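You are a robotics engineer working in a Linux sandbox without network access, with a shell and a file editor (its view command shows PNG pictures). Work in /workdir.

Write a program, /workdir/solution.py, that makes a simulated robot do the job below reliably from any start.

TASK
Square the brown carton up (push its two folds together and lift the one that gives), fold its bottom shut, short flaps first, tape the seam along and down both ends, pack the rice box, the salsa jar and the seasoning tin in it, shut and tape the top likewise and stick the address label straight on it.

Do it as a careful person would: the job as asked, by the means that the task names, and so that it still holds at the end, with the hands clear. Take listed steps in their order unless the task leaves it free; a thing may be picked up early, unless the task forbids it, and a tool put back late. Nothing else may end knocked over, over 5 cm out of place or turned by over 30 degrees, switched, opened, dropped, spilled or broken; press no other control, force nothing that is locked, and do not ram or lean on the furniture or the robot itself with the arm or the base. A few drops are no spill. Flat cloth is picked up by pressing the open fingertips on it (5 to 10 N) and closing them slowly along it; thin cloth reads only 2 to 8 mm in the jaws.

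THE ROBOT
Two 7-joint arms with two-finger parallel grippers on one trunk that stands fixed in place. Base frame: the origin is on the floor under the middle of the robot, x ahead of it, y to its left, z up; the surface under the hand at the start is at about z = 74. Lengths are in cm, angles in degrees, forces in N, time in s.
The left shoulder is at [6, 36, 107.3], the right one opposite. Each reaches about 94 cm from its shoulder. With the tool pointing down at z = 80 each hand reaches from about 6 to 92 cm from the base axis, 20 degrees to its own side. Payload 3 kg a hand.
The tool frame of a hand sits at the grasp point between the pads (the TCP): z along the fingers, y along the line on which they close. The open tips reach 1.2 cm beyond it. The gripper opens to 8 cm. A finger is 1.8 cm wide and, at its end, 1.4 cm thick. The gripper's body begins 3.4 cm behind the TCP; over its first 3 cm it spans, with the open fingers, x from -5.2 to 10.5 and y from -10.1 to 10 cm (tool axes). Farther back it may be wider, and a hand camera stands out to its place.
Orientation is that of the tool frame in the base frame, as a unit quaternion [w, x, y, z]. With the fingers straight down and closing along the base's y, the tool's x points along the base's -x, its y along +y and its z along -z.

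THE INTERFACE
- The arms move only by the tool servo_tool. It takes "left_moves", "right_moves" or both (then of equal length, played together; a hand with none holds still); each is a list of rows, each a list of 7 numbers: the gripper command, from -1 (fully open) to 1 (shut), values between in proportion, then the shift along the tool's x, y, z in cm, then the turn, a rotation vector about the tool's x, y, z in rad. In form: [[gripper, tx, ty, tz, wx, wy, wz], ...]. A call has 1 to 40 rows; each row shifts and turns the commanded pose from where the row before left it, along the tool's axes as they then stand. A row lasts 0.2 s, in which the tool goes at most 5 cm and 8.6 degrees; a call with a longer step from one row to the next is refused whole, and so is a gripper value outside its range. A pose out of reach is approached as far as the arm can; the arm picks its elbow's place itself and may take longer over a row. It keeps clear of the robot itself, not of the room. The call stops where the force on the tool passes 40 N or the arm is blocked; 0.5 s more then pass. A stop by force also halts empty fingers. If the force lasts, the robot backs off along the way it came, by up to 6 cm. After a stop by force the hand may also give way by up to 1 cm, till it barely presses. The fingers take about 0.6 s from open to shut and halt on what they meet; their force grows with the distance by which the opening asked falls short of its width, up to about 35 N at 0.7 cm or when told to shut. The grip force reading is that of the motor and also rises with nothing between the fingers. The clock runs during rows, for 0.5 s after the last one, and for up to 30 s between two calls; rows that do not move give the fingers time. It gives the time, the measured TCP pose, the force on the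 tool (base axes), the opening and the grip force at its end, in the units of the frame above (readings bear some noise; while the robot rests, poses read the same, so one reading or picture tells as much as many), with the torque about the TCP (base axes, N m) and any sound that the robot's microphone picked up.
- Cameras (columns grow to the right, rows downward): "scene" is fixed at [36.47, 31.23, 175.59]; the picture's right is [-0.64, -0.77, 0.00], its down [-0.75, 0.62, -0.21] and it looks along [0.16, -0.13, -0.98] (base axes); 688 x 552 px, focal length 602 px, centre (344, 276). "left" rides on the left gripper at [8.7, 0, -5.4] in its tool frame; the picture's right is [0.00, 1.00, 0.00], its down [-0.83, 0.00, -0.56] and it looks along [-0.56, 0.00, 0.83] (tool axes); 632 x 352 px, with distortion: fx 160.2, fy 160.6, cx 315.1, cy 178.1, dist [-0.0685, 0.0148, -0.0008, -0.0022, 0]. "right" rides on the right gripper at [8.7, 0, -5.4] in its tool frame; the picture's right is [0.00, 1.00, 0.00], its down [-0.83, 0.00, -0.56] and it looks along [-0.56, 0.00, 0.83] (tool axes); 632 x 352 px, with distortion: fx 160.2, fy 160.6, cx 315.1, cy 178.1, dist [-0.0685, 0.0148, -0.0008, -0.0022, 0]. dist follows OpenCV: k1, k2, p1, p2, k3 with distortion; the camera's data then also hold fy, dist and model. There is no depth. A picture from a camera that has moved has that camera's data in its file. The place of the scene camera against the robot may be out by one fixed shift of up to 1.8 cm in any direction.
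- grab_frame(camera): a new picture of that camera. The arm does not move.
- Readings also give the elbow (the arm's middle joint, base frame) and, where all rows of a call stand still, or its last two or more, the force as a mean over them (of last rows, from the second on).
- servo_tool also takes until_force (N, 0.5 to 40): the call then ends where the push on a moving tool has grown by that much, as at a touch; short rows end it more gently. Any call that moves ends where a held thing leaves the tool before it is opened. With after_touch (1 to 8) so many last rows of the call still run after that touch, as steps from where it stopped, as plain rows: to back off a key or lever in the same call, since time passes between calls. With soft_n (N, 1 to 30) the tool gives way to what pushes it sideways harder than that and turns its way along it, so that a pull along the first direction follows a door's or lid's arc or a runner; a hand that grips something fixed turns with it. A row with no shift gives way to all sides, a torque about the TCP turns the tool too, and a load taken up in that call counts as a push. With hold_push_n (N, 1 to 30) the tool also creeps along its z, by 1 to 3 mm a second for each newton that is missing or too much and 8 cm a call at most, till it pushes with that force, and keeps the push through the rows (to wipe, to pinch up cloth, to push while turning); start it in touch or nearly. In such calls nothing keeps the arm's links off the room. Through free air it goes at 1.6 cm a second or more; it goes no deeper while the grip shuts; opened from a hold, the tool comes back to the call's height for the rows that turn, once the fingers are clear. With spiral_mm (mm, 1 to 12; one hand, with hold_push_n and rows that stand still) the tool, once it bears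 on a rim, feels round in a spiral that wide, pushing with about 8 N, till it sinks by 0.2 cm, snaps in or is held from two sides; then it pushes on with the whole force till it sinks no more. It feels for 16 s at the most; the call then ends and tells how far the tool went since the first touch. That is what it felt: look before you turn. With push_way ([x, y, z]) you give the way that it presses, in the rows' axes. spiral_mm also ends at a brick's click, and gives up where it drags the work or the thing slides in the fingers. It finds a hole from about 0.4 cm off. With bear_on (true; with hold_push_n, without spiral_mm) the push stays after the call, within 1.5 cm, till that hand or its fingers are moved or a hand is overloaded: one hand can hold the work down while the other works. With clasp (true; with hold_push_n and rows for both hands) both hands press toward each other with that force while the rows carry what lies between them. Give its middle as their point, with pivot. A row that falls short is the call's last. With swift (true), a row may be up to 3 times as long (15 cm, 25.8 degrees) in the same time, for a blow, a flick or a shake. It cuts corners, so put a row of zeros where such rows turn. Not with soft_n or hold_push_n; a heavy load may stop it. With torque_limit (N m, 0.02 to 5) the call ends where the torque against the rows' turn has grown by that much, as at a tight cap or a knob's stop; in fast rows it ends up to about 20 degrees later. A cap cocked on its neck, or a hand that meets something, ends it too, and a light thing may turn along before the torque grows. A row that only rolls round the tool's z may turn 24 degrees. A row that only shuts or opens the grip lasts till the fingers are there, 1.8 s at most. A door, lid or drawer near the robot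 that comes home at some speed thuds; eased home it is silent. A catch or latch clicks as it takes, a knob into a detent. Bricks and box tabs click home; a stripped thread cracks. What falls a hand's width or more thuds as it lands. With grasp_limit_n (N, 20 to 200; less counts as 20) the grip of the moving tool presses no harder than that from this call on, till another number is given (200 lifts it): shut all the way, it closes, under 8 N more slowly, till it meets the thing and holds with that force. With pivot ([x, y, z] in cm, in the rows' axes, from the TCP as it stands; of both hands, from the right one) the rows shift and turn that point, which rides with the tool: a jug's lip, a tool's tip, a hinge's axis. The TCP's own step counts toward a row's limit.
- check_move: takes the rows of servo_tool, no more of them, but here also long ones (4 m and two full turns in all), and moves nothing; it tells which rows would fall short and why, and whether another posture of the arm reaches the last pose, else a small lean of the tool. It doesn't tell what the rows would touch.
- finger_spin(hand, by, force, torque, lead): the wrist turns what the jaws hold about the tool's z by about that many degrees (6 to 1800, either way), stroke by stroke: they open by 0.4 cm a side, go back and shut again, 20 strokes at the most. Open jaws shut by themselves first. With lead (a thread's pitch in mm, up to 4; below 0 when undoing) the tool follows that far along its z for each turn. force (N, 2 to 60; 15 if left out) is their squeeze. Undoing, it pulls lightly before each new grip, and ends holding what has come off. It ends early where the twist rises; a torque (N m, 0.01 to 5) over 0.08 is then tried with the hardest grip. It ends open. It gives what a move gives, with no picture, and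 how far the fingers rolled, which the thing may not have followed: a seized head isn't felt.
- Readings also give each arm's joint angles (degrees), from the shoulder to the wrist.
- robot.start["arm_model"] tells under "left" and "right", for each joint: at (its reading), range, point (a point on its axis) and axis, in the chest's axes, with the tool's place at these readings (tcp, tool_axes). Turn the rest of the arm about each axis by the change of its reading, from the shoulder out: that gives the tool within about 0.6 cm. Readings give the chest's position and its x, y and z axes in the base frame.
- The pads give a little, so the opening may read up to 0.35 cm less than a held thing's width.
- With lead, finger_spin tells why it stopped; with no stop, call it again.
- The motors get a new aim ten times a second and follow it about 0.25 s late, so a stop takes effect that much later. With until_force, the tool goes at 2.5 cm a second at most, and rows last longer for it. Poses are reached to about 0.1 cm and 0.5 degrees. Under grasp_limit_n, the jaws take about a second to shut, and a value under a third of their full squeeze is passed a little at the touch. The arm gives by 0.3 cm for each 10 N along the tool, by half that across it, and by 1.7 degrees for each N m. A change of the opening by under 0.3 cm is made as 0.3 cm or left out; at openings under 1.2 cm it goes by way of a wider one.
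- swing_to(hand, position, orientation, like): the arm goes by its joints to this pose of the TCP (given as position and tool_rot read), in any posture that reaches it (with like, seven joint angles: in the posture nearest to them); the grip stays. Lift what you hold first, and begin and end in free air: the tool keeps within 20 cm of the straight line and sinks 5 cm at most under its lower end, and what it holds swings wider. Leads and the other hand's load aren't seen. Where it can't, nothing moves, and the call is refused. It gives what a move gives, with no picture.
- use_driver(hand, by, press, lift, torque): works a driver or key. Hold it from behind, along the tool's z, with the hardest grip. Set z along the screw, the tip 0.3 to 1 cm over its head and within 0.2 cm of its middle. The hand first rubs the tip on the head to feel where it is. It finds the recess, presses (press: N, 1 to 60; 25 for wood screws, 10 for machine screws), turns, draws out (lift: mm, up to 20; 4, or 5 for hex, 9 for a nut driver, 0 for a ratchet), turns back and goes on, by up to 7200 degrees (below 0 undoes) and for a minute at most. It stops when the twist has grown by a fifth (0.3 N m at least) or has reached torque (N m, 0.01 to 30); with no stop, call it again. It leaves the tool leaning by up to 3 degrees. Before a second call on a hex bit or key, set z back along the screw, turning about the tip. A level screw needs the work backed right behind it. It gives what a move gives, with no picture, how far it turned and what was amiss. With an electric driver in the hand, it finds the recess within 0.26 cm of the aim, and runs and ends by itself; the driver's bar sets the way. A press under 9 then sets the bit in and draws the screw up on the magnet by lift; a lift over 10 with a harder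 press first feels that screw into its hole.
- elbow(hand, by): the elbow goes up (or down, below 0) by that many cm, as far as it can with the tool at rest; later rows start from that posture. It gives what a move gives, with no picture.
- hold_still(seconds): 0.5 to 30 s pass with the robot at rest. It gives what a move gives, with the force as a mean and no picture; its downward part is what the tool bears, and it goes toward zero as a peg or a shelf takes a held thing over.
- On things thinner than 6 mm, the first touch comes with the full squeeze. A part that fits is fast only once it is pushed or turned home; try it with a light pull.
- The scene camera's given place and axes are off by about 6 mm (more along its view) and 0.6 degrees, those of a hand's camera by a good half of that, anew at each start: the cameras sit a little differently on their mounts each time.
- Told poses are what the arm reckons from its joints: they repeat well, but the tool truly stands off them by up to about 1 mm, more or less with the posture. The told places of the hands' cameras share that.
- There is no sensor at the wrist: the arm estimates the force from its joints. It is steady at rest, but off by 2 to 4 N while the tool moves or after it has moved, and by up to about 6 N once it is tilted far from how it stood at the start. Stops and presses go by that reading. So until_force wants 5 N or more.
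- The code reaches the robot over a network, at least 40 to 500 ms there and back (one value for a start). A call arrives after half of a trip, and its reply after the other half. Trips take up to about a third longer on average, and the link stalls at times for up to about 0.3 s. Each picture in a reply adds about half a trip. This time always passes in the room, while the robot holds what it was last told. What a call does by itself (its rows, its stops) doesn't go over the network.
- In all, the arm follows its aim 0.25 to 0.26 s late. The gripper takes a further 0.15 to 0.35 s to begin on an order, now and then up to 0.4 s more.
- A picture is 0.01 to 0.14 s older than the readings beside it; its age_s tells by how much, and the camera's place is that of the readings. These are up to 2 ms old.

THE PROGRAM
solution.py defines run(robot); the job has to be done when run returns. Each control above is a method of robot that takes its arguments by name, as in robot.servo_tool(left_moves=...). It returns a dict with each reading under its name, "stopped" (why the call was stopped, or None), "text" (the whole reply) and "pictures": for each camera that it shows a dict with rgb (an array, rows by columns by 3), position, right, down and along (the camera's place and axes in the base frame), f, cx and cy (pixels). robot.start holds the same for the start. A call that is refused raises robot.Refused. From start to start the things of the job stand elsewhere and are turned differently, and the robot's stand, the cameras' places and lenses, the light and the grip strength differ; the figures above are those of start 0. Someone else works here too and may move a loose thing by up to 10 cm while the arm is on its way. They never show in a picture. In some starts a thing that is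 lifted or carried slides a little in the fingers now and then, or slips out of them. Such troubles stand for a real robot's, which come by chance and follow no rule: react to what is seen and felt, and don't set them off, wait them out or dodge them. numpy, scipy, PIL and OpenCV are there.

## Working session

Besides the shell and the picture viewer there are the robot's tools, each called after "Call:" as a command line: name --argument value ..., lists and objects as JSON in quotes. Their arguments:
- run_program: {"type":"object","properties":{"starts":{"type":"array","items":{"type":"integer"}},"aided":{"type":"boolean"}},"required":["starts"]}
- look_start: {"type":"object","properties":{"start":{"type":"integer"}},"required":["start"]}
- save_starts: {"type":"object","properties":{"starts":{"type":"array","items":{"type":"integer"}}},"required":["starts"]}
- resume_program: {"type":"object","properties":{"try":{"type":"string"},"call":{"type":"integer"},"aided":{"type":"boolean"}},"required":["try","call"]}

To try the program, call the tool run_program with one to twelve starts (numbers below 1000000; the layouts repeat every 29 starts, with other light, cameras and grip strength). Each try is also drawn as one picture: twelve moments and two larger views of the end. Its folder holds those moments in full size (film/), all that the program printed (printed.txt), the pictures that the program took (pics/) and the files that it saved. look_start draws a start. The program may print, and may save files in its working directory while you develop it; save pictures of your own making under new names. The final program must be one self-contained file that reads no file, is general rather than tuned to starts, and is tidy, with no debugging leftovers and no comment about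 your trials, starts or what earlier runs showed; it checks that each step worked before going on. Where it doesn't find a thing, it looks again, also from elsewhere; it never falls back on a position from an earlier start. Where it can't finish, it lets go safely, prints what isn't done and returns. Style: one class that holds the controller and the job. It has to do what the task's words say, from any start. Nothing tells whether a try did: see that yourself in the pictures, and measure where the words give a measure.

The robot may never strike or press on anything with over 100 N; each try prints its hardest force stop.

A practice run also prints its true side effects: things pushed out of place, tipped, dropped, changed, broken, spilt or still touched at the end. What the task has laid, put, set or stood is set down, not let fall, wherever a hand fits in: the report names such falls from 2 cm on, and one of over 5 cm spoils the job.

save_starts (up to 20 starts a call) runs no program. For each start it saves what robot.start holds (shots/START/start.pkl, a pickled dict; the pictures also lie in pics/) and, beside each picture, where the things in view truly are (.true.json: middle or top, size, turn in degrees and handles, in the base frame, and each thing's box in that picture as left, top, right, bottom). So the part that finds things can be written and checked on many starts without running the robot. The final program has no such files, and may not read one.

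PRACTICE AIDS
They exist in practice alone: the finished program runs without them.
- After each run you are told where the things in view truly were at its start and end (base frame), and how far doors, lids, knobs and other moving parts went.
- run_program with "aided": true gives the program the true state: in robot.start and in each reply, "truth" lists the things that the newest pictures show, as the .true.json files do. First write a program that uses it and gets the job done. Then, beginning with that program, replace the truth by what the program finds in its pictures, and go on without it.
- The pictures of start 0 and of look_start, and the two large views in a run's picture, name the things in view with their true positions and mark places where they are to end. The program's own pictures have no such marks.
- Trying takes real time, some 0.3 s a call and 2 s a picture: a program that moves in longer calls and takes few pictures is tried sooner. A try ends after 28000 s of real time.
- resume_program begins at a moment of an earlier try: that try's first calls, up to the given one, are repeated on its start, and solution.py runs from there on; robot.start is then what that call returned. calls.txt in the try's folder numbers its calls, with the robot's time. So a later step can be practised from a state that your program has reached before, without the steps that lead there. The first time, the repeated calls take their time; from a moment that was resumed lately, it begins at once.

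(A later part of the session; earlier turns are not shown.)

```bash
cd /workdir; ls; wc -l src/*.py
```

```text
dev
pics
runs
shots
solution.py
src
start0
  149 src/a_head.py
   88 src/a_models.py
  214 src/b_sight.py
  238 src/b_ways.py
  308 src/c_motion.py
  418 src/d_job.py
 1415 total
```

```bash
cd /workdir; cat src/a_head.py; cat src/a_models.py
```

```text
"""Erect a carton, tape its bottom, pack it, tape its top and label it.

Lengths are in cm and angles in degrees. A pose is a 4 x 4 matrix, a way is a list of poses, and
a place is (x, y, yaw) on the table.
"""
import contextlib
import heapq
import itertools
import re
import time
from functools import partial

import cv2
import numpy as np
from scipy.spatial import ConvexHull
from scipy.spatial.transform import Rotation

HANDS = ("left", "right")
SIDE = {"left": 1, "right": -1}
OTHER = {"left": "right", "right": "left"}
X, Y, Z = np.eye(3)
TABLE = 74.0
HIGH = 112.0            # a hand at this height is above everything on the table
TIP = 1.2               # the fingertips reach this far beyond the TCP
OPEN = 8.0
UNFIT = 20.0            # a plan that costs this much cannot be carried out


def shift(x=0.0, y=0.0, z=0.0):
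    pose = np.eye(4)
    pose[:3, 3] = x, y, z
    return pose


def turn(axis, angle):
    pose = np.eye(4)
    pose[:3, :3] = Rotation.from_rotvec(np.asarray(axis) * np.radians(angle)).as_matrix()
    return pose


def frame(place, z=TABLE):
    return shift(place[0], place[1], z) @ turn(Z, place[2])


def pointing(fingers, camera):
    """The tool's orientation with its fingers and its camera's side along these unit vectors."""
    pose = np.eye(4)
    pose[:3, :3] = np.column_stack([camera, np.cross(fingers, camera), fingers])
    return pose


def at_height(pose, z):
    return shift(z=z - pose[2, 3]) @ pose


def apply(pose, points):
    return np.asarray(points) @ np.swapaxes(pose[..., :3, :3], -1, -2) + pose[..., None, :3, 3]


def wrap(angle, period=360):
    return (angle + period / 2) % period - period / 2


def sin(angle):
    return np.sin(np.radians(angle))


def cos(angle):
    return np.cos(np.radians(angle))


def stretch(ways, step, angle):
    """Fill in ways that are played together, so that no step or turn is longer than given."""
    filled = {hand: [way[0]] for hand, way in ways.items()}
    for ends in zip(*(zip(way, way[1:]) for way in ways.values())):
        moves = [(b[:3, 3] - a[:3, 3], Rotation.from_matrix(a[:3, :3].T @ b[:3, :3]).as_rotvec())
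                 for a, b in ends]
        count = int(np.ceil(max(max(np.linalg.norm(move) / step, np.degrees(np.linalg.norm(spin)) / angle)
                                for move, spin in moves) - 1e-6)) or 1
        shares = np.arange(1, count + 1)[:, None] / count
        for way, (a, _), (move, spin) in zip(filled.values(), ends, moves):
            poses = np.tile(a, (count, 1, 1))
            poses[:, :3, 3] += shares * move
            poses[:, :3, :3] = a[:3, :3] @ Rotation.from_rotvec(shares * spin).as_matrix()
            way.extend(poses)
    return {hand: np.array(way) for hand, way in filled.items()}


def jacobian(tool, points, axes):
    """The tool's shift in metres and its turn, for a turn of each joint."""
    return np.concatenate([np.cross(axes, tool[:, None, :3, 3] - points) / 100, axes], 2)


def stray(poses):
    """How far a swing through these poses leaves the straight line, as a share of what the robot allows."""
    points = poses[..., :3, 3]
    line = np.linspace(points[..., 0, :], points[..., -1, :], points.shape[-2], axis=-2)
    return np.maximum(np.linalg.norm(points - line, axis=-1).max(-1) / 20, (line[..., 2].min(-1) - points[..., 2].min(-1)) / 5)


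def block(pose, low, high):
    """An obstacle: a box between two corners in the axes of a pose."""
    low, high = np.array(low, float), np.array(high, float)
    return np.linalg.inv(pose @ shift(*(low + high) / 2)), (high - low) / 2


def clearance(balls, blocks):
    """The gap between each ball (x, y, z, radius) and the nearest block."""
    gap = np.full(balls.shape[:-1], 99.0)
    for inverse, half in blocks:
        out = np.abs(balls[..., :3] @ inverse[:3, :3].T + inverse[:3, 3]) - half
        gap = np.minimum(gap, np.linalg.norm(np.maximum(out, 0), axis=-1) + np.minimum(out.max(-1), 0))
    return gap - balls[..., 3]


def crowding(gap, wanted):
    """A cost that rises as a gap falls below the wanted one, and rules out an overlap."""
    return 4 * np.clip(1 - gap / wanted, 0, None) ** 2 + UNFIT * (gap < 0)


def cheapest(options):
    """The best of some (choice, costs), or None. The costs are iterators, read only as far as needed."""
    heap = [(0.0, index, 0.0, choice, costs) for index, (choice, costs) in enumerate(options)]
    give_up = time.process_time() + 90
    while heap and time.process_time() < give_up:
        rank, index, total, choice, costs = heapq.heappop(heap)
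        cost = next(costs, None)
        if cost is None:
            return choice
        if total + cost < UNFIT:
            heapq.heappush(heap, (rank + cost - 0.5, index, total + cost, choice, costs))
    return None


def hand_balls(poses, opening=OPEN, load=()):
    """Balls that fill the gripper, its camera, the wrist and a load at each of the poses."""
    balls = [(0, y, z, radius) for y in np.linspace(-8.1, 8.1, 7) for z, radius in ((-5.5, 2.1), (-9, 2.5))]
    balls += [(-3.5, 0, -6.5, 1.9), (8.9, 0, -6.8, 2.0), (5, 0, -9, 1.4),
              (0, 0, -14, 4.6), (0, 0, -19, 4.8), (0, 0, -24, 4.8)]
    for side in (1, -1):
        balls += [(0, side * (opening / 2 + out), z, radius)
                  for out, z, radius in ((0.6, 0.3, 0.9), (0.8, -1.0, 0.95), (1.5, -2.4, 1.2))]
    return placed(np.asarray(poses), np.array([*balls, *load]))


def placed(poses, balls):
    centres = apply(poses, balls[:, :3])
    return np.concatenate([centres, np.broadcast_to(balls[:, 3:], centres.shape[:-1] + (1,))], -1)



def box(xs, ys, zs):
    return np.array(list(itertools.product(xs, ys, zs)), float)


def drum(x, y, radius, zs):
    return np.array([(x + radius * cos(a), y + radius * sin(a), z) for a in range(0, 360, 15) for z in zs])


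def both_ways(half):
    return -half, half


def bounds(name):
    points = np.concatenate([points for _, points in MODELS[name]])
    return points.min(0), points.max(0)


def lattice(low, high):
    """Small balls that fill a box."""
    points = box(*(np.linspace(a, b, 2 + int((b - a) / 3)) for a, b in zip(low, high)))
    return np.c_[points, np.zeros(len(points))]


def blocks_of(name, place):
    if name == "leaflet":
        return [block(frame(place) @ LEAFLET, (0, -21.5, -20), (25, 21.5, 31))]
    if name == "jar":
        return [block(frame(place) @ turn(Z, a), (-2.7, -1.5, -5), (2.7, 1.5, 7)) for a in (0, 60, 120)]
    return [block(frame(place), points.min(0) - 5 * Z * (points[:, 2].min() < 2), points.max(0))
            for _, points in MODELS[name]]


def carton(hinge, short, long):
    """The standing carton, with its upper flaps folded in by these angles."""
    parts = [box(both_ways(LONG + SKIN), both_ways(WIDE + SKIN), (0, hinge + SKIN))]
    for side in (1, -1):
        parts.append(np.concatenate([box((side * (LONG - out * sin(short)),), both_ways(WIDE - 0.3),
                                         (hinge - 0.35 + out * cos(short),)) for out in (0, FLAP)]))
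        parts.append(np.concatenate([box(both_ways(LONG - 0.2), (side * (WIDE - out * sin(long)),),
                                         (hinge + out * cos(long),)) for out in (0, FLAP)]))
    return [("card", part) for part in parts]


LONG, WIDE = 11.65, 8.2             # from the carton's middle to the hinges of its short and long flaps
WALL, FLAP = 10.1, 8.05             # the height of its walls and of its flaps
UPTURNED, UPRIGHT = 18.2, 10.4      # the height of the upper hinges, upside down and the right way up
SKIN = 0.15                         # its outer faces lie this far outside the hinges
PAD_EDGE = [(0.76, 5.0, 0.95), (0.76, 5.0, -0.44), (-0.98, 5.0, -0.44)]     # of the open finger at +y
RIM = 0.8
LEAFLET = shift(-9.6) @ turn(Y, 34)     # the leaflet leans back from its lower edge

# Hue (or None), saturation and brightness of each colour, where the table's grey has brightness 1.
COLOURS = {"brown": ((15, 38), (0.24, 0.9), (0.2, 9)), "card": ((15, 46), (0.2, 1.1), (-0.1, 9)),
           "yellow": ((35, 55), (0.45, 2), (0.3, 9)),
           "gold": ((33, 58), (0.28, 2), (0.3, 9)), "red": ((-18, 14), (0.36, 2), (0.2, 9)),
           "orange": ((16, 36), (0.45, 2), (0.3, 9)), "green": ((85, 175), (0.22, 2), (-1, 9)),
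           "white": (None, (-1, 0.25), (1.25, 9)), "silver": (None, (-1, 0.28), (1.22, 99)),
           "slate": ((170, 280), (-0.02, 0.6), (-1, 0.9)), "dark": (None, (-1, 0.45), (-1, 0.5))}

# A model is a list of convex parts, each in front of those before it, with the colours that it may show.
MODELS = {
    "flat": [("brown", box(both_ways(13.1), both_ways(19.5), (0.3, 0.9)))],
    "tall": [("card", box(both_ways(13.1), both_ways(WIDE + SKIN), (0, 2 * (LONG + SKIN))))],
    "tube": carton(UPTURNED, 0, 0), "bottom folded": carton(UPTURNED, 90, 46),
    "bottom taped": carton(UPTURNED, 90, 90),
    "on its side": [("card", box((-13.1, 5.3), both_ways(WIDE + SKIN), (0, 2 * (LONG + SKIN))))],
    "open": carton(UPRIGHT, 0, 0), "spread": carton(UPRIGHT, -41, -19),
    "top folded": carton(UPRIGHT, 60, 46), "top taped": carton(UPRIGHT, 90, 90),
    "rice": [("yellow", box(both_ways(5.25), both_ways(2.0), (0, 7.2)))],
    "jar": [("red white", drum(0, 0, 2.7, (0, 5.8))), ("gold white", drum(0, 0, 2.6, (6.0, 7.0)))],
    "tin": [("green silver", box(both_ways(2.8), both_ways(1.7), (0, 7.0))),
            ("silver", box(both_ways(2.8), both_ways(1.7), (7.0, 7.4)))],
    "gun": [("red", box((-15.2, -2.4), (-2.8, -0.6), (1.3, 4.5))),
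            ("orange dark", np.r_[drum(14.2, -5.15, 1.1, (0.9, 5.3)), box((6.0,), (2.0,), (0.9, 5.3))]),
            ("orange", drum(3.6, 0.9, 5.3, (0.9, 5.4))), ("red", drum(3.6, 0.9, 3.8, (5.5,)))],
    "label": [("slate dark", box((-3.3, 8.5), both_ways(6.0), (0, 7.4))),
              ("white", box(both_ways(5.7), both_ways(3.8), (7.5,)))],
    "stuck label": [("white", box(both_ways(5.7), both_ways(3.8), (UPRIGHT + SKIN,)))],
    "leaflet": [(colour, apply(LEAFLET, box((0,), ys, zs))) for colour, ys, zs in (
        ("white", both_ways(21), (0, 10)), ("brown", (-4.4, 4.4), (2.3, 7.8)), ("brown", (-18.5, -9), (1.2, 8.2)))],
}
GOODS = "rice", "jar", "tin"
THINGS = "leaflet", "gun", "label", *GOODS
SEEN, WELL_SEEN = 0.1, 0.4      # the merits of a fit that shows a thing, and of one that leaves no doubt
YAWS = {"jar": (0,), "flat": range(0, 180, 15), "rice": range(0, 180, 20), "tin": range(0, 180, 30),
        "leaflet": range(-75, 76, 15)}
```

```bash
cd /workdir; cat src/b_ways.py
```

```text
# The hands' ways in the carton's frame: x runs along the seam, away from the robot, and z up from the table.
# A script is a list of moves; each is the length of its steps and a list of (left, right) poses, in which
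# None holds a hand still.

def touching(point, orientation, part=(0, 0, TIP)):
    """The pose in which a part of the tool, given in its own axes, is at a point."""
    return shift(*point) @ orientation @ shift(*np.negative(part))


def opposite(pose):
    return pose, turn(Z, 180) @ pose


def only(hand, poses):
    return [(pose, None) if hand == "left" else (None, pose) for pose in poses]


def raised(pair, height):
    return [shift(z=height) @ pose for pose in pair]


def either_way(script):
    """A script, and its image in a mirror along the seam, in which the hands exchange their parts."""
    mirror = np.diag([1.0, -1.0, 1.0, 1.0])
    return script, [(step, [[None if pose is None else mirror @ pose @ mirror for pose in pair[::-1]] for pair in pairs])
                    for step, pairs in script]


def ways_of(script, pose=shift(z=TABLE)):
    return {hand: [pose @ each for each in itertools.accumulate(way, lambda a, b: a if b is None else b)]
            for hand, way in zip(HANDS, zip(*(pair for _, pairs in script for pair in pairs)))}


def sliding(start, end, far_hand, lift):
    """Clasp the flat carton by the ends of its flaps, and take it from one place to another."""
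    def ends(place, gap, height):
        pair = [frame(place, height) @ touching((side * (13.1 + gap), 0, 0.15), pointing(-Z, -X), (side * 0.9, 0, TIP))
                for side in (1, -1)]
        return pair if far_hand == "left" else pair[::-1]

    return [(3, [ends(start, 1, 12), ends(start, 1, 2)]), (1, [ends(start, 1, 0)]), (0.4, [ends(start, -0.55, 0)]),
            (1.5, [ends(start + share * (end - start), -0.55, lift) for share in np.linspace(0, 1, 13)]),
            (1, [ends(end, -0.55, 0)]), (0.6, [ends(end, 1, 0)]), (3, [ends(end, 1, 12)])]


def squaring(lean):
    """Push the folds together and lift the right one; bend the walls past square, so that they spring back to it."""
    def folds(opened, push=0.0, tipped=None, right_tilt=None):
        if tipped is None:
            tipped = np.interp(opened, (10, 30, 50, 90, 130, 160), (0, 6, 20, 37, 55, 68))
        lifted = opened - tipped
        left_tilt = 45 if right_tilt else np.interp(lifted, (10, 24, 30, 80), (-lean, 0, 0, 45))
        corner = np.array([0, 8 if right_tilt else np.interp(opened, (50, 125), (-3.5, 8)), 0.35])
        right_tilt = right_tilt or np.interp(lifted, (3, 12), (-lean, 0)) + np.interp(tipped, (20, 70), (0, 45))
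        out = np.interp(opened, (2, 60), (0, 0.3)) - push
        return (touching(corner + (0, 23 * cos(tipped) + out, 23 * sin(tipped)), turn(X, -left_tilt) @ pointing(-Z, Y),
                         (-0.9, 0, np.interp(tipped, (0, 10), (1.0, 0.4)))),
                touching(corner + (0, -16 * cos(lifted) - out, 16 * sin(lifted)),
                         turn(X, right_tilt) @ pointing(-Z, -Y), (-0.9, 0, 0.45)))

    opening = [folds(angle, np.interp(angle, (6, 12, 20, 30, 50), (1.05, 0.7, 0.4, 0.25, 0)))
               for angle in (4, 6, 9, 12, 16, *range(20, 131, 5), 133)]
    back = [folds(angle, 0, np.interp(angle, (95, 133), (60, 56.3)), 45) for angle in range(125, 99, -5)]
    back += [folds(angle, 0, tipped, tilt)
             for angle, tipped, tilt in ((97, 65, 42), (95, 72, 38), (93, 80, 35), (92, 86, 34))]
    left, right = back[-1]
    return [(3, [raised(folds(2, -1), 12), raised(folds(2, -1), 2)]), (1, [folds(2, -1)]), (0.5, [folds(2, 1.05)]),
            (1, opening[:12]), (1, opening[12:]), (1, opening[-1:] * 38), (1, back), (0.5, [(shift(y=6) @ left, shift(y=-2) @ right)]),
            (3, [(shift(0, 9, 3) @ left, shift(0, -3, 14) @ right)])]


def turning(start, end, quarter, lift=1.5):
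    """Clasp the long walls and roll the carton on by a quarter turn: 1 upturns it, 2 and 3 set it upright."""
    (along, up), hands_roll, squeeze = {1: ((-6, -2), -90, 0.5), 2: ((5.5, -1.5), -20, 0.5),
                                        3: ((5.5, WALL / 2 + 3), -90, 1.1)}[quarter]
    rise = 1.3 if quarter == 1 else 0       # rising as they close, the hands let a leaning carton square itself
    corners = box(both_ways(LONG + 0.2), (0,), (-13.1 if quarter == 1 else -WALL / 2 - 0.25, 13.1))

    def clasp(share, gap, height=0):
        roll = turn(Y, 90 * (quarter + share))
        body = frame(start + share * (end - start), height - apply(roll, corners)[:, 2].min())
        return [body @ shift(*apply(roll, [(along, side * (WIDE + SKIN + gap + TIP), up)])[0])
                @ turn(Y, hands_roll + 90 * share) @ pointing(-side * Y, Z) for side in (1, -1)]

    return [(3, [clasp(0, 5, 8), clasp(0, 4)]), (1, [clasp(0, 1.8, -rise)]), (0.3, [clasp(0, -squeeze)]),
            (1, [clasp(0, -squeeze, lift)]), (2, [clasp(share, -squeeze, lift) for share in np.linspace(0, 1, 13)]),
            (0.7, [clasp(1, -squeeze)]), (1, [clasp(1, 1), clasp(1, 3.5)]), (3, [clasp(1, 5, 8)])]


def short_flaps(hinge, inward, up, aside=0, yaw=0):
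    """The inner fingers at the short flaps, so far inward of their hinges and above them."""
    far, near = (touching((LONG - inward, aside, hinge - 0.35 + up),
                          turn(Y, lean) @ turn(Z, yaw) @ turn(X, -10) @ pointing(-Z, Y), (0, -5.4, TIP))
                 for lean in (np.interp(inward, (-1, 3), (-18, 0)), 0))
    return far, turn(Z, 180) @ near


def long_flaps(hinge, inward, up, lean=20):
    return opposite(touching((0, WIDE - inward, hinge + up), turn(X, -lean) @ pointing(-Z, Y), (-0.9, 0, TIP)))


def round_the_corners(hinge):
    return opposite(shift(11, 13, hinge + 11) @ turn(X, -15) @ pointing(-Z, Y))


def folding_bottom():
    """Fold the short flaps far in, so that they spring back level, and then the long ones."""
    def short(*points):
        return [short_flaps(UPTURNED, *point, yaw=-10) for point in points]

    def long(*points):
        return [long_flaps(UPTURNED, *point, 25) for point in points]

    return [(3, short((-2, 11), (-1.5, 7))), (1.5, short((0, 7), (1.2, 6.6), (2.6, 5.2), (3.6, 3), (3.8, 0))),
            (1.5, short((3.8, -2), (3.3, -3.4), (2.6, -3.5))), (2.5, short((3.6, -3.2), (3.8, 0), (3, 4), (0, 10))),
            (3, [round_the_corners(UPTURNED), *long((-4, 11), (-1.5, 4.6))]),
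            (0.8, long(*((radius * sin(angle), radius * cos(angle)) for radius, angle in np.linspace((4.6, 0), (5, 88), 9)))),
            (3, long((4, 4), (-1, 9), (-8, 12)))]


def spreading():
    """Bend the top flaps outward, to make room for the hands."""
    return [(3, [short_flaps(UPRIGHT, 2.8, up) for up in (12, 6.2)]),
            (1.5, [short_flaps(UPRIGHT, 1.4 - 6.3 * sin(a), 6.3 * cos(a) + 0.2 * sin(a)) for a in np.linspace(0, 85, 7)]),
            (2.5, [short_flaps(UPRIGHT, -2, 6), short_flaps(UPRIGHT, -1, 12)]),
            (3, [round_the_corners(UPRIGHT), long_flaps(UPRIGHT, 3.6, 12), long_flaps(UPRIGHT, 3.6, 6)]),
            (1.5, [long_flaps(UPRIGHT, 1.9 - 6 * sin(a), 6 * cos(a) + 0.6) for a in np.linspace(0, 45, 5)]),
            (3, [long_flaps(UPRIGHT, 2, 8), long_flaps(UPRIGHT, 0, 14)])]


def folding_top():
    """Fold the short flaps; the left hand holds both down while the right hand shuts its long flap on them."""
    def short(*points):
        return [(short_flaps(UPRIGHT, inward + 9.4, *rest)[0], short_flaps(UPRIGHT, inward, *rest)[1])
                for inward, *rest in points]

    def long(hand, *points):
        return only(hand, [long_flaps(UPRIGHT, *point)[HANDS.index(hand)] for point in points])

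    def one(hand, *points):
        return only(hand, [pair[HANDS.index(hand)] for pair in short(*points)])

    arc = (-2.5, 6.6), (0, 7), (1.2, 6.6), (2.6, 5.7), (3.4, 4.5), (4, 2.5), (4.2, 0.3)
    return [(3, short((-7.5, 11), (-7, 4.8))),
            (1.5, short((-5, 5), (-2.5, 6.3), (0, 6.8, 0.5), (1.2, 6.6, 1.5), (2.6, 5.7, 2.7), (4, 4, 3.5),
                        (5, 2.4, 4.5), (5.2, 0.6, 4.5))),
            (1.5, one("right", (5.2, -0.2, 4.5)) + one("left", (7.65, 0.6, 4.5), (7.65, 0.1, 4.5))),
            (3, one("right", (4, 3, 4.5), (2, 11, 4.5)) + only("right", round_the_corners(UPRIGHT)[1:])
             + long("right", (-5.5, 11), (-4.3, 6.3))),
            (1.5, long("right", *arc)),
            (3, one("left", (7.65, 11, 4.5)) + long("left", (-5.5, 11), (-4.3, 6.3))), (1.5, long("left", *arc)),
            (3, [long_flaps(UPRIGHT, *point) for point in ((4, 4), (-1, 9), (-8, 14))])]


GUN_GRIP = shift(-4, -1.7, 2.6) @ pointing(-Z, -X)      # the hand on the gun's handle, in the gun's frame
ROLLER = shift(14.2, -5.15, 2.6)
GUN_BALLS = placed(np.linalg.inv(GUN_GRIP), np.array(
    [(x, -1.7, 2.9, 1.6) for x in (-14, -11, -8)]
    + [(x, y, z, radius) for z in (1.2, 4.6) for x, y, radius in (
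        (14.2, -5.15, 1.2), (12, -2.5, 1.2), (10, 0, 1.2), *((3.6 + 4.1 * cos(a), 0.9 + 4.1 * sin(a), 1.2) for a in range(0, 360, 45)))]))


def rolling(hinge, along, up, tilt):
    """The right hand, with the gun's roller at a point and its handle raised by the tilt."""
    return shift(along, 0, hinge + up) @ turn(Y, tilt) @ turn(X, 90) @ np.linalg.inv(ROLLER) @ GUN_GRIP


def pressing(hinge, along, up, tilt):
    """The left hand, with one finger on each long flap."""
    return touching((along, 0, hinge + up), turn(Y, -tilt) @ pointing(-Z, -X), (0.9 * np.sign(tilt), 0, TIP))


def taping(hinge):
    """Roll the tape up the far wall, along the seam and down the near wall, and draw the gun off to cut it.

    Each part but the first begins where the roller is felt to bear on a face.
    """
    def gun(*points):
        return only("right", [rolling(hinge, *point) for point in points])

    def holder(*points):
        return only("left", [pressing(hinge, *point) for point in points])

    aside = only("left", [shift(y=6) @ pressing(hinge, -9, 5, 20), shift(y=18) @ pressing(hinge, -3, 9, 0)])
    return ([(3, [(pressing(hinge, -8.5, 12, 40), rolling(hinge, 15, 10, 90))] + holder((-8.5, 7, 40))),
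             (1.5, holder((-8.5, 1, 40))), (0.4, holder((-8.5, -0.35, 40))), (3, gun((15, -5, 90), (13.8, -5, 90)))],
            [(1, gun((12.4, -5, 90), (12.4, -0.6, 90))),
             (0.5, gun((12.9, 0.6, 90), (12.6, 1.6, 90), (11.6, 2, 90), (10.3, 2, 90)))],
            [(1, gun((10.3, 1, 90), (-3, 1, 90))), (3, holder((-8.5, 3, 40)) + aside),
             (1, gun((-4, 1, 75), (-5, 0.95, 60), (-6, 0.8, 45), (-7, 0.7, 32))),
             (3, [(shift(y=12) @ pressing(hinge, 7, 10, 0), None)] + holder((7, 10, 0), (7, 1.5, 0))),
             (0.3, holder((7, -0.45, 0))), (1, gun((-11.3, 0.7, 32))),
             (0.5, gun((-12.6, 1.1, 32), (-13.8, 0.5, 32), (-13.8, -1.3, 32)))],
            [(1, gun((-12.4, -1.3, 32), (-12.4, -7, 32))), (1, gun((-15, -7, 33), (-19, -7, 46), (-23.5, -7, 60))),
             (3, [(shift(y=10) @ pressing(hinge, 7, 14, 0), rolling(hinge, -23.5, 4, 60))])])


FLOOR = 0.65        # the height of the carton's floor
SLOTS = {"rice": (4.6, 2.7), "jar": (-4.7, -3.2), "tin": (-4.7, 3.2)}       # where the TCP lets each go


def grasps(name):
    """The ways to hold a thing from above: (cost, the hand's pose in the thing's frame, the width held)."""
    if name == "gun":
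        return [(0, GUN_GRIP, 2.2)]
    length, width, height = np.ptp(bounds(name), axis=0)
    options = {"rice": [(off / 3, yaw, off, width) for yaw in (0, 180) for off in (1.2, 2.4)],
               "tin": [(0, yaw, 0, width) for yaw in (0, 180)] + [(1.5, yaw, 0, length) for yaw in (90, 270)],
               "jar": [(0, yaw, 0, width) for yaw in range(0, 360, 30)]}[name]
    return [(cost, turn(Z, yaw) @ shift(off, 0, height - 0.6) @ pointing(-Z, -X), held) for cost, yaw, off, held in options]


def stowing(name, grasp, width):
    """The hand's pose when a thing, leaning inward, touches the carton's floor with one edge."""
    x, y = SLOTS[name]
    out = np.sign(x)
    return (shift(x - out * width / 2, y, FLOOR) @ turn(Y, -8 * out) @ shift(out * width / 2, 0, grasp[2, 3])
            @ pointing(-Z, -np.sign(y) * Y))


def peeling(tilt, side):
    """The hand's way in the label's frame: up to its overhang, round that, and away with it."""
    pinch = shift(-3.42, 0, 7.5) @ turn(Y, tilt) @ shift(-1.9) @ pointing(X, side * Y)
    return [pinch @ shift(z=-5), pinch,
            *(shift(x, 0, z) @ pinch for x, z in ((0.3, 2), (1.5, 4.3), (3, 6.6), (5, 9.5), (5, 14)))]


LABEL_PLACE = shift(0, 4.0, UPRIGHT + SKIN)     # the middle of the left top flap


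def laying(side):
    """The hand's way that sets the label's far end down, lowers the rest, and draws the finger out."""
    points = [(5.7 - chord * cos(angle), chord * sin(angle))
              for angle, chord in ((53, 10.8), (52, 10.7), (40, 10.7), (25, 10.6), (14.5, 10.5))]
    points = [np.add(points[0], (0, 3)), *points, *np.add(points[-1], ((0, 0.4), (-3, 0.6), (-4, 5)))]
    return [LABEL_PLACE @ shift(x, 0, z) @ turn(Y, 45) @ pointing(X, side * Y) for x, z in points]
```

```bash
cd /workdir; cat src/c_motion.py
```

```text
class Packer:
    """The controller of the two arms, and the job."""

    def __init__(self, robot):
        self.robot = robot
        self.reading = robot.start
        self.sounds = []
        self.arms = {hand: self.arm_model(hand) for hand in HANDS}
        self.aim = {hand: self.pose(hand) for hand in HANDS}
        self.opening = {hand: OPEN for hand in HANDS}
        self.load = {hand: () for hand in HANDS}
        self.mounts = {hand: mount_error(robot.start["pictures"][hand], self.pose(hand)) for hand in HANDS}
        self.state = "flat"
        self.places = {}
        self.table = None
        self.held = None
        self.shunned = {hand: [] for hand in HANDS}
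        self.troubles = RuntimeError, robot.Refused

    # Readings

    def note(self, reply):
        if "left_position" in reply:
            self.reading = reply
        self.sounds += [line for line in reply.get("text", "").splitlines() if line.startswith("heard")]
        return reply

    def pose(self, hand):
        pose = shift(*self.reading[hand + "_position"])
        pose[:3, :3] = Rotation.from_quat(np.roll(self.reading[hand + "_tool_rot"], -1)).as_matrix()
        return pose

    def force(self, hand):
        return np.array(self.reading[hand + "_force"])

    def width(self, hand):
        return self.reading[hand + "_grip_width"]

    def joints(self, hand):
        return np.array(self.reading[hand + "_joint angles"], float)

    # Kinematics, for many postures at once

    def arm_model(self, hand):
        start = self.robot.start
        model = start["arm_model"][hand]
        chest = shift(*start["chest position"])
        chest[:3, :3] = np.array(start["chest axes"]).T
        tool = shift(*model["tcp"])
        tool[:3, :3] = Rotation.from_matrix(np.array(model["tool_axes"]).T).as_matrix()
        axes = np.array(model["axis"]) @ chest[:3, :3].T
        axes /= np.linalg.norm(axes, axis=1, keepdims=True)
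        return {"zero": np.array(model["at"]), "range": np.array(model["range"]).T, "axes": axes,
                "points": apply(chest, model["point"]), "tool": chest @ tool,
                "cross": np.cross(np.eye(3), axes[:, None])}

    def forward(self, hand, postures):
        """The tool's poses, and a point on each joint's axis and that axis."""
        arm = self.arms[hand]
        angles = (postures - arm["zero"])[:, :, None, None]
        steps = np.eye(3) + sin(angles) * arm["cross"] + (1 - cos(angles)) * (arm["cross"] @ arm["cross"])
        link = np.tile(np.eye(4), (len(postures), 1, 1))
        points, axes = np.empty((2, len(postures), 7, 3))
        for i in range(7):
            points[:, i] = link[:, :3, :3] @ arm["points"][i] + link[:, :3, 3]
            axes[:, i] = link[:, :3, :3] @ arm["axes"][i]
            link[:, :3, :3] = link[:, :3, :3] @ steps[:, i]
            link[:, :3, 3] = points[:, i] - link[:, :3, :3] @ arm["points"][i]
        return link @ arm["tool"], points, axes

    def inverse(self, hand, postures, goal, rounds=4):
        """Move the postures to a pose by the least turn of the joints, as the robot does."""
        for left in range(rounds, -1, -1):
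            tool, points, axes = self.forward(hand, postures)
            spin = Rotation.from_matrix(goal[:3, :3] @ tool[:, :3, :3].transpose(0, 2, 1)).as_rotvec()
            error = np.c_[(goal[:3, 3] - tool[:, :3, 3]) / 100, spin]
            miss = np.linalg.norm(error, axis=1)
            if not left or miss.max() < 1e-3:
                return postures, miss
            slopes = jacobian(tool, points, axes)
            square = slopes.transpose(0, 2, 1) @ slopes + 1e-4 * np.eye(6)
            change = (slopes @ np.linalg.solve(square, error[..., None]))[..., 0]
            change *= np.minimum(1, 0.4 / (np.abs(change).max(1, keepdims=True) + 1e-9))
            postures = np.clip(postures + np.degrees(change), *self.arms[hand]["range"])

    def arm_balls(self, hand, postures):
        """Balls that fill an arm from the shoulder to the wrist; the forearm bulges to one side."""
        tool, points, axes = self.forward(hand, postures.reshape(-1, 7))
        shoulder, elbow, wrist = points[:, 1], points[:, 3], points[:, 4]
        upper, fore, bulge = (-SIDE[hand] * axes[:, i] for i in (2, 4, 5))
        balls = [(shoulder + upper * length, 7.5) for length in (-10, 0, 12, 24)]
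        balls += [(elbow + axes[:, 3] * out, 6.3) for out in (-5, 5)]
        balls += [(wrist - fore * back + bulge * out, radius) for back, out, radius in (
            (27, 0, 6.2), (19, 3, 5.8), (13, 8, 3.8), (7, 9, 3.8), (0, 7, 5.2), (0, 0, 5.2))]
        balls += [(tool[:, :3, 3] - tool[:, :3, 2] * back, 4.7) for back in (17, 24)]
        balls = np.stack([np.c_[centre, np.full(len(centre), radius)] for centre, radius in balls], 1)
        return balls.reshape(postures.shape[:-1] + balls.shape[1:])

    def robot_balls(self, hand):
        return np.r_[self.arm_balls(hand, self.joints(hand)), hand_balls(self.pose(hand), self.width(hand))]

    # Planning

    def obstacles(self, *without):
        return [part for name, place in self.places.items() if name not in without
                for part in blocks_of(self.state if name == "carton" else name, place)]

    def seeds(self, hand, pose):
        """A spread of postures that reach a pose."""
        postures = np.random.default_rng(0).uniform((-100, -60, -100, 40, -130, -20, -170),
                                                    (100, 70, 100, 160, 130, 160, 100), (90, 7))
        postures, miss = self.inverse(hand, postures, pose, 25)
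        postures = postures[miss < 3e-3]
        return postures[np.unique(np.round(postures / 20), axis=0, return_index=True)[1]]

    def rate(self, hand, postures, way, blocks):
        """Follow a filled way from each posture; give the costs and the joints along it."""
        track, worst = [], np.zeros(len(postures))
        for pose in way:
            postures, miss = self.inverse(hand, postures, pose)
            track.append(postures)
            worst = np.maximum(worst, miss)
        track = np.stack(track, 1)
        low, high = self.arms[hand]["range"]
        margin = np.minimum(track - low, high - track)
        margin[..., 3] = np.minimum(track[..., 3] - 26, 180 - track[..., 3])
        balls = self.arm_balls(hand, track)[:, :, 4:]
        gap = np.minimum(clearance(balls, blocks), balls[..., 2] - balls[..., 3] - TABLE)
        cost = 3 * (np.clip(1 - margin / 22, 0, None) ** 2).sum(-1) + crowding(gap.min(-1), 3)
        ease = np.linalg.svd(jacobian(*self.forward(hand, track.reshape(-1, 7))), compute_uv=False)[:, -1]
        cost += crowding(ease.reshape(cost.shape) - 0.04, 0.06)     # near a singularity the force reading is wrong
        cost += 0.5 * (np.clip(36 - SIDE[hand] * balls[:, :, :2, 1].mean(-1), 0, None) / 30) ** 2
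        cost += 0.5 * (np.clip(130 - balls[:, :, :2, 2].mean(-1), 0, None) / 25) ** 2
        for posture in self.shunned[hand]:
            cost += 3 * np.exp(-(np.abs(track - posture).max(-1) / 20) ** 2)
        return cost.max(1) + np.where(worst > 5e-3, UNFIT + 100 * worst, 0), track

    def gate(self, hand, pose):
        """The pose above all things from which a hand comes to a pose, drawn in if that is too far out."""
        pose = at_height(pose, max(HIGH, pose[2, 3]))
        out = pose[:3, 3] - 27 * pose[:3, 2] - self.arms[hand]["points"][1]
        spare = np.sqrt(max(66 ** 2 - out[2] ** 2, 0)) / np.hypot(*out[:2])
        return shift(*out[:2] * min(spare - 1, 0)) @ pose

    def postures(self, hand, way, blocks, transit):
        """The best postures in which to begin a way: (cost, joints along the way, straight there)."""
        seeds = self.seeds(hand, way[0])
        if not len(seeds):
            return []
        penalty = np.zeros(len(seeds))
        if transit:
            here, others = self.gate(hand, self.aim[hand]), self.obstacles()
            now = self.inverse(hand, self.joints(hand)[None], here, 8)[0]
            sweep = now + np.linspace(0, 1, 12)[:, None] * (seeds[:, None] - now)
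            tools = self.forward(hand, sweep.reshape(-1, 7))[0].reshape(len(seeds), -1, 4, 4)
            balls = np.concatenate([hand_balls(tools, OPEN, self.load[hand]), self.arm_balls(hand, sweep)[:, :, 4:]], 2)
            penalty = 0.5 + np.abs(seeds - now).max(1) / 400 + crowding(clearance(balls, others).min((1, 2)), 4) / 4
            penalty += (stray(tools) / 2) ** 2
            lead = stretch({hand: [here, way[0]]}, 5, 12)[hand]
            cost, track = self.rate(hand, now, lead, others)
            cost += crowding(clearance(hand_balls(lead, OPEN, self.load[hand]), others).min(), 1)
            seeds, penalty = np.r_[track[:, -1], seeds], np.r_[np.maximum(cost - 2.5, 0), penalty]
        cost, track = self.rate(hand, seeds, way, blocks)
        cost += penalty
        return [(cost[i], track[i], transit and i == 0) for i in np.argsort(cost)[:8]]

    def plan(self, ways, blocks, transit=True):
        """Choose the arms' postures for ways played together: [(cost, {hand: option})], best first."""
        ways = stretch({hand: [self.gate(hand, way[0]), *way] for hand, way in ways.items()}, 6, 14)
        options = {hand: self.postures(hand, way, blocks, transit) for hand, way in ways.items()}
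        balls = {hand: [self.arm_balls(hand, track)[:, 2:] for _, track, _ in options[hand]] for hand in ways}
        plans = []
        for choice in itertools.product(*(range(len(options[hand])) for hand in ways)):
            chosen = {hand: options[hand][i] for hand, i in zip(ways, choice)}
            bodies = [balls[hand][i] for hand, i in zip(ways, choice)]
            if len(bodies) == 1 and transit:
                bodies.append(self.robot_balls(OTHER[next(iter(ways))])[None])
            cost = sum(option[0] for option in chosen.values())
            if len(bodies) == 2:
                a, b = bodies[0][:, :, None], bodies[1][:, None]
                gap = (np.linalg.norm(a[..., :3] - b[..., :3], axis=-1) - a[..., 3] - b[..., 3]).min()
                cost += crowding(gap - 2.5, 5)
            plans.append((cost, chosen))
        return sorted(plans, key=lambda plan: plan[0]) or [(10 * UNFIT, {})]

    # Motion

    def rows(self, ways, rest=0):
        rows = {}
        for hand, way in ways.items():
            steps = np.linalg.inv(way[:-1]) @ way[1:]
            steps = np.c_[steps[:, :3, 3], Rotation.from_matrix(steps[:, :3, :3]).as_rotvec()]
            steps = np.r_[steps, np.zeros((rest, 6))]
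            rows[hand + "_moves"] = np.c_[np.full(len(steps), 1 - 2 * self.opening[hand] / OPEN), steps].tolist()
        return rows

    def in_reach(self, ways):
        """Ask the robot whether it can follow the ways from its present postures."""
        count = len(next(iter(ways.values())))
        kept = np.unique(np.linspace(0, count - 1, 40).round().astype(int))
        rows = self.rows({hand: np.array([self.aim[hand], *np.array(way)[kept]]) for hand, way in ways.items()})
        misses = re.findall(r"short by ([\d.]+) cm and ([\d.]+) deg", self.robot.check_move(**rows)["text"])
        return all(float(length) < 0.5 and float(angle) < 3 for length, angle in misses)

    def move(self, ways, step=4.0, angle=8.0, rest=0, jolts=0, **options):
        """Play ways from the commanded poses on, a step in 0.2 s, going on after so many stops by force."""
        ways = stretch({hand: [self.aim[hand], *way] for hand, way in ways.items()}, step, angle)
        rows = self.rows(ways, rest)
        for first in range(0, len(next(iter(rows.values()))), 40):
            part = {name: moves[first:first + 40] for name, moves in rows.items()}
            stopped = self.note(self.robot.servo_tool(**part, **options))["stopped"]
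            if stopped:
                break
        for hand, way in ways.items():
            off, give = np.linalg.inv(way[-1]) @ self.pose(hand), 1 + np.linalg.norm(self.force(hand)) / 12
            if not stopped and (np.linalg.norm(off[:3, 3]) > give or np.trace(off[:3, :3]) < 1 + 2 * cos(6)):
                stopped = f"the {hand} hand fell short"
        for hand, way in ways.items():
            self.aim[hand] = self.pose(hand) if stopped else way[-1]
        row = re.search(r"row (\d+).*force", stopped or "")
        if row and jolts:
            left = {hand: way[min(first + int(row[1]), len(way) - 1):] for hand, way in ways.items()}
            return self.move(left, step / 2, angle, rest, jolts - 1)
        if stopped and "until_force" not in options:
            raise RuntimeError(stopped)
        return stopped

    def go(self, hand, *way, **options):
        return self.move({hand: way}, **options)

    def play(self, script, pose=shift(z=TABLE)):
        for step, pairs in script:
            here = [np.linalg.inv(pose) @ self.aim[hand] for hand in HANDS]
            ways = ways_of([(step, [here, *pairs])], pose)
            self.move({hand: way[1:] for hand, way in ways.items()}, step, 7, rest=2, jolts=1)

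    def feel(self, hand, direction, force):
        """Go on in small steps until the hand pushes with a force."""
        free = self.force(hand)
        for _ in range(14):
            self.go(hand, shift(*0.2 * direction) @ self.aim[hand], rest=1)
            if (free - self.force(hand)) @ direction > force:
                return
        raise RuntimeError(f"the {hand} hand feels nothing")

    def grip(self, opening, *hands):
        self.opening.update({hand: min(opening, OPEN) for hand in hands})
        self.move({hand: [self.aim[hand]] for hand in hands}, rest=4)

    def rise(self, *hands):
        low = {hand: [self.gate(hand, self.aim[hand])] for hand in hands if self.aim[hand][2, 3] < HIGH - 0.5}
        if low:
            self.move(low)

    def enter(self, ways, blocks):
        """Bring the hands high above the beginnings of their ways, in postures that suit the ways."""
        self.rise(*ways)
        refusal = "it is out of reach"
        gates = {hand: self.gate(hand, way[0]) for hand, way in ways.items()}
        for cost, chosen in self.plan(ways, blocks)[:12]:
            if cost >= UNFIT:
                break
            try:
                for hand, (_, track, straight) in chosen.items():
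                    if not straight:
                        self.swing(hand, gates[hand], track[0])
                self.move({hand: [gates[hand]] for hand in ways})
                if self.in_reach(ways):
                    return
            except self.troubles as error:
                refusal = str(error)
                if "force" in refusal:
                    break
        raise RuntimeError(refusal)

    def park(self, hand):
        self.enter({hand: [shift(36, 42 * SIDE[hand], HIGH + 3) @ pointing(-Z, -X)]}, self.obstacles())

    def enter_alone(self, hand, way, opening, blocks):
        self.park(OTHER[hand])
        self.opening[hand] = min(opening, OPEN)
        self.enter({hand: way}, blocks)

    def enter_best(self, ways, opening):
        """Bring either hand to the beginning of that one of some ways near the carton which suits it best."""
        blocks = self.obstacles("carton")
        hand, way = min(itertools.product(HANDS, ways), key=lambda pair: self.plan(dict([pair]), blocks, False)[0][0])
        self.enter_alone(hand, way, opening, blocks)
        self.go(hand, way[0], rest=1)
        return hand, way

    def swing(self, hand, pose, posture, halvings=2):
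        """Go to a pose by the joints, in parts if the tool would stray too far from the straight line."""
        sweep = np.linspace(self.joints(hand), posture, 13)
        tools = self.forward(hand, sweep)[0]
        if halvings and stray(tools) > 0.7:
            tools[6, :3, 3] = tools[[0, -1], :3, 3].mean(0)
            middle = self.inverse(hand, sweep[6:7], tools[6], 10)[0]
            self.swing(hand, self.forward(hand, middle)[0][0], middle[0], halvings - 1)
            return self.swing(hand, pose, posture, halvings - 1)
        reply = self.note(self.robot.swing_to(
            hand=hand, position=pose[:3, 3].tolist(), like=posture.tolist(),
            orientation=np.roll(Rotation.from_matrix(pose[:3, :3]).as_quat(), 1).tolist()))
        self.aim[hand] = self.pose(hand) if reply["stopped"] else pose
        if reply["stopped"]:
            raise RuntimeError(reply["stopped"])
```

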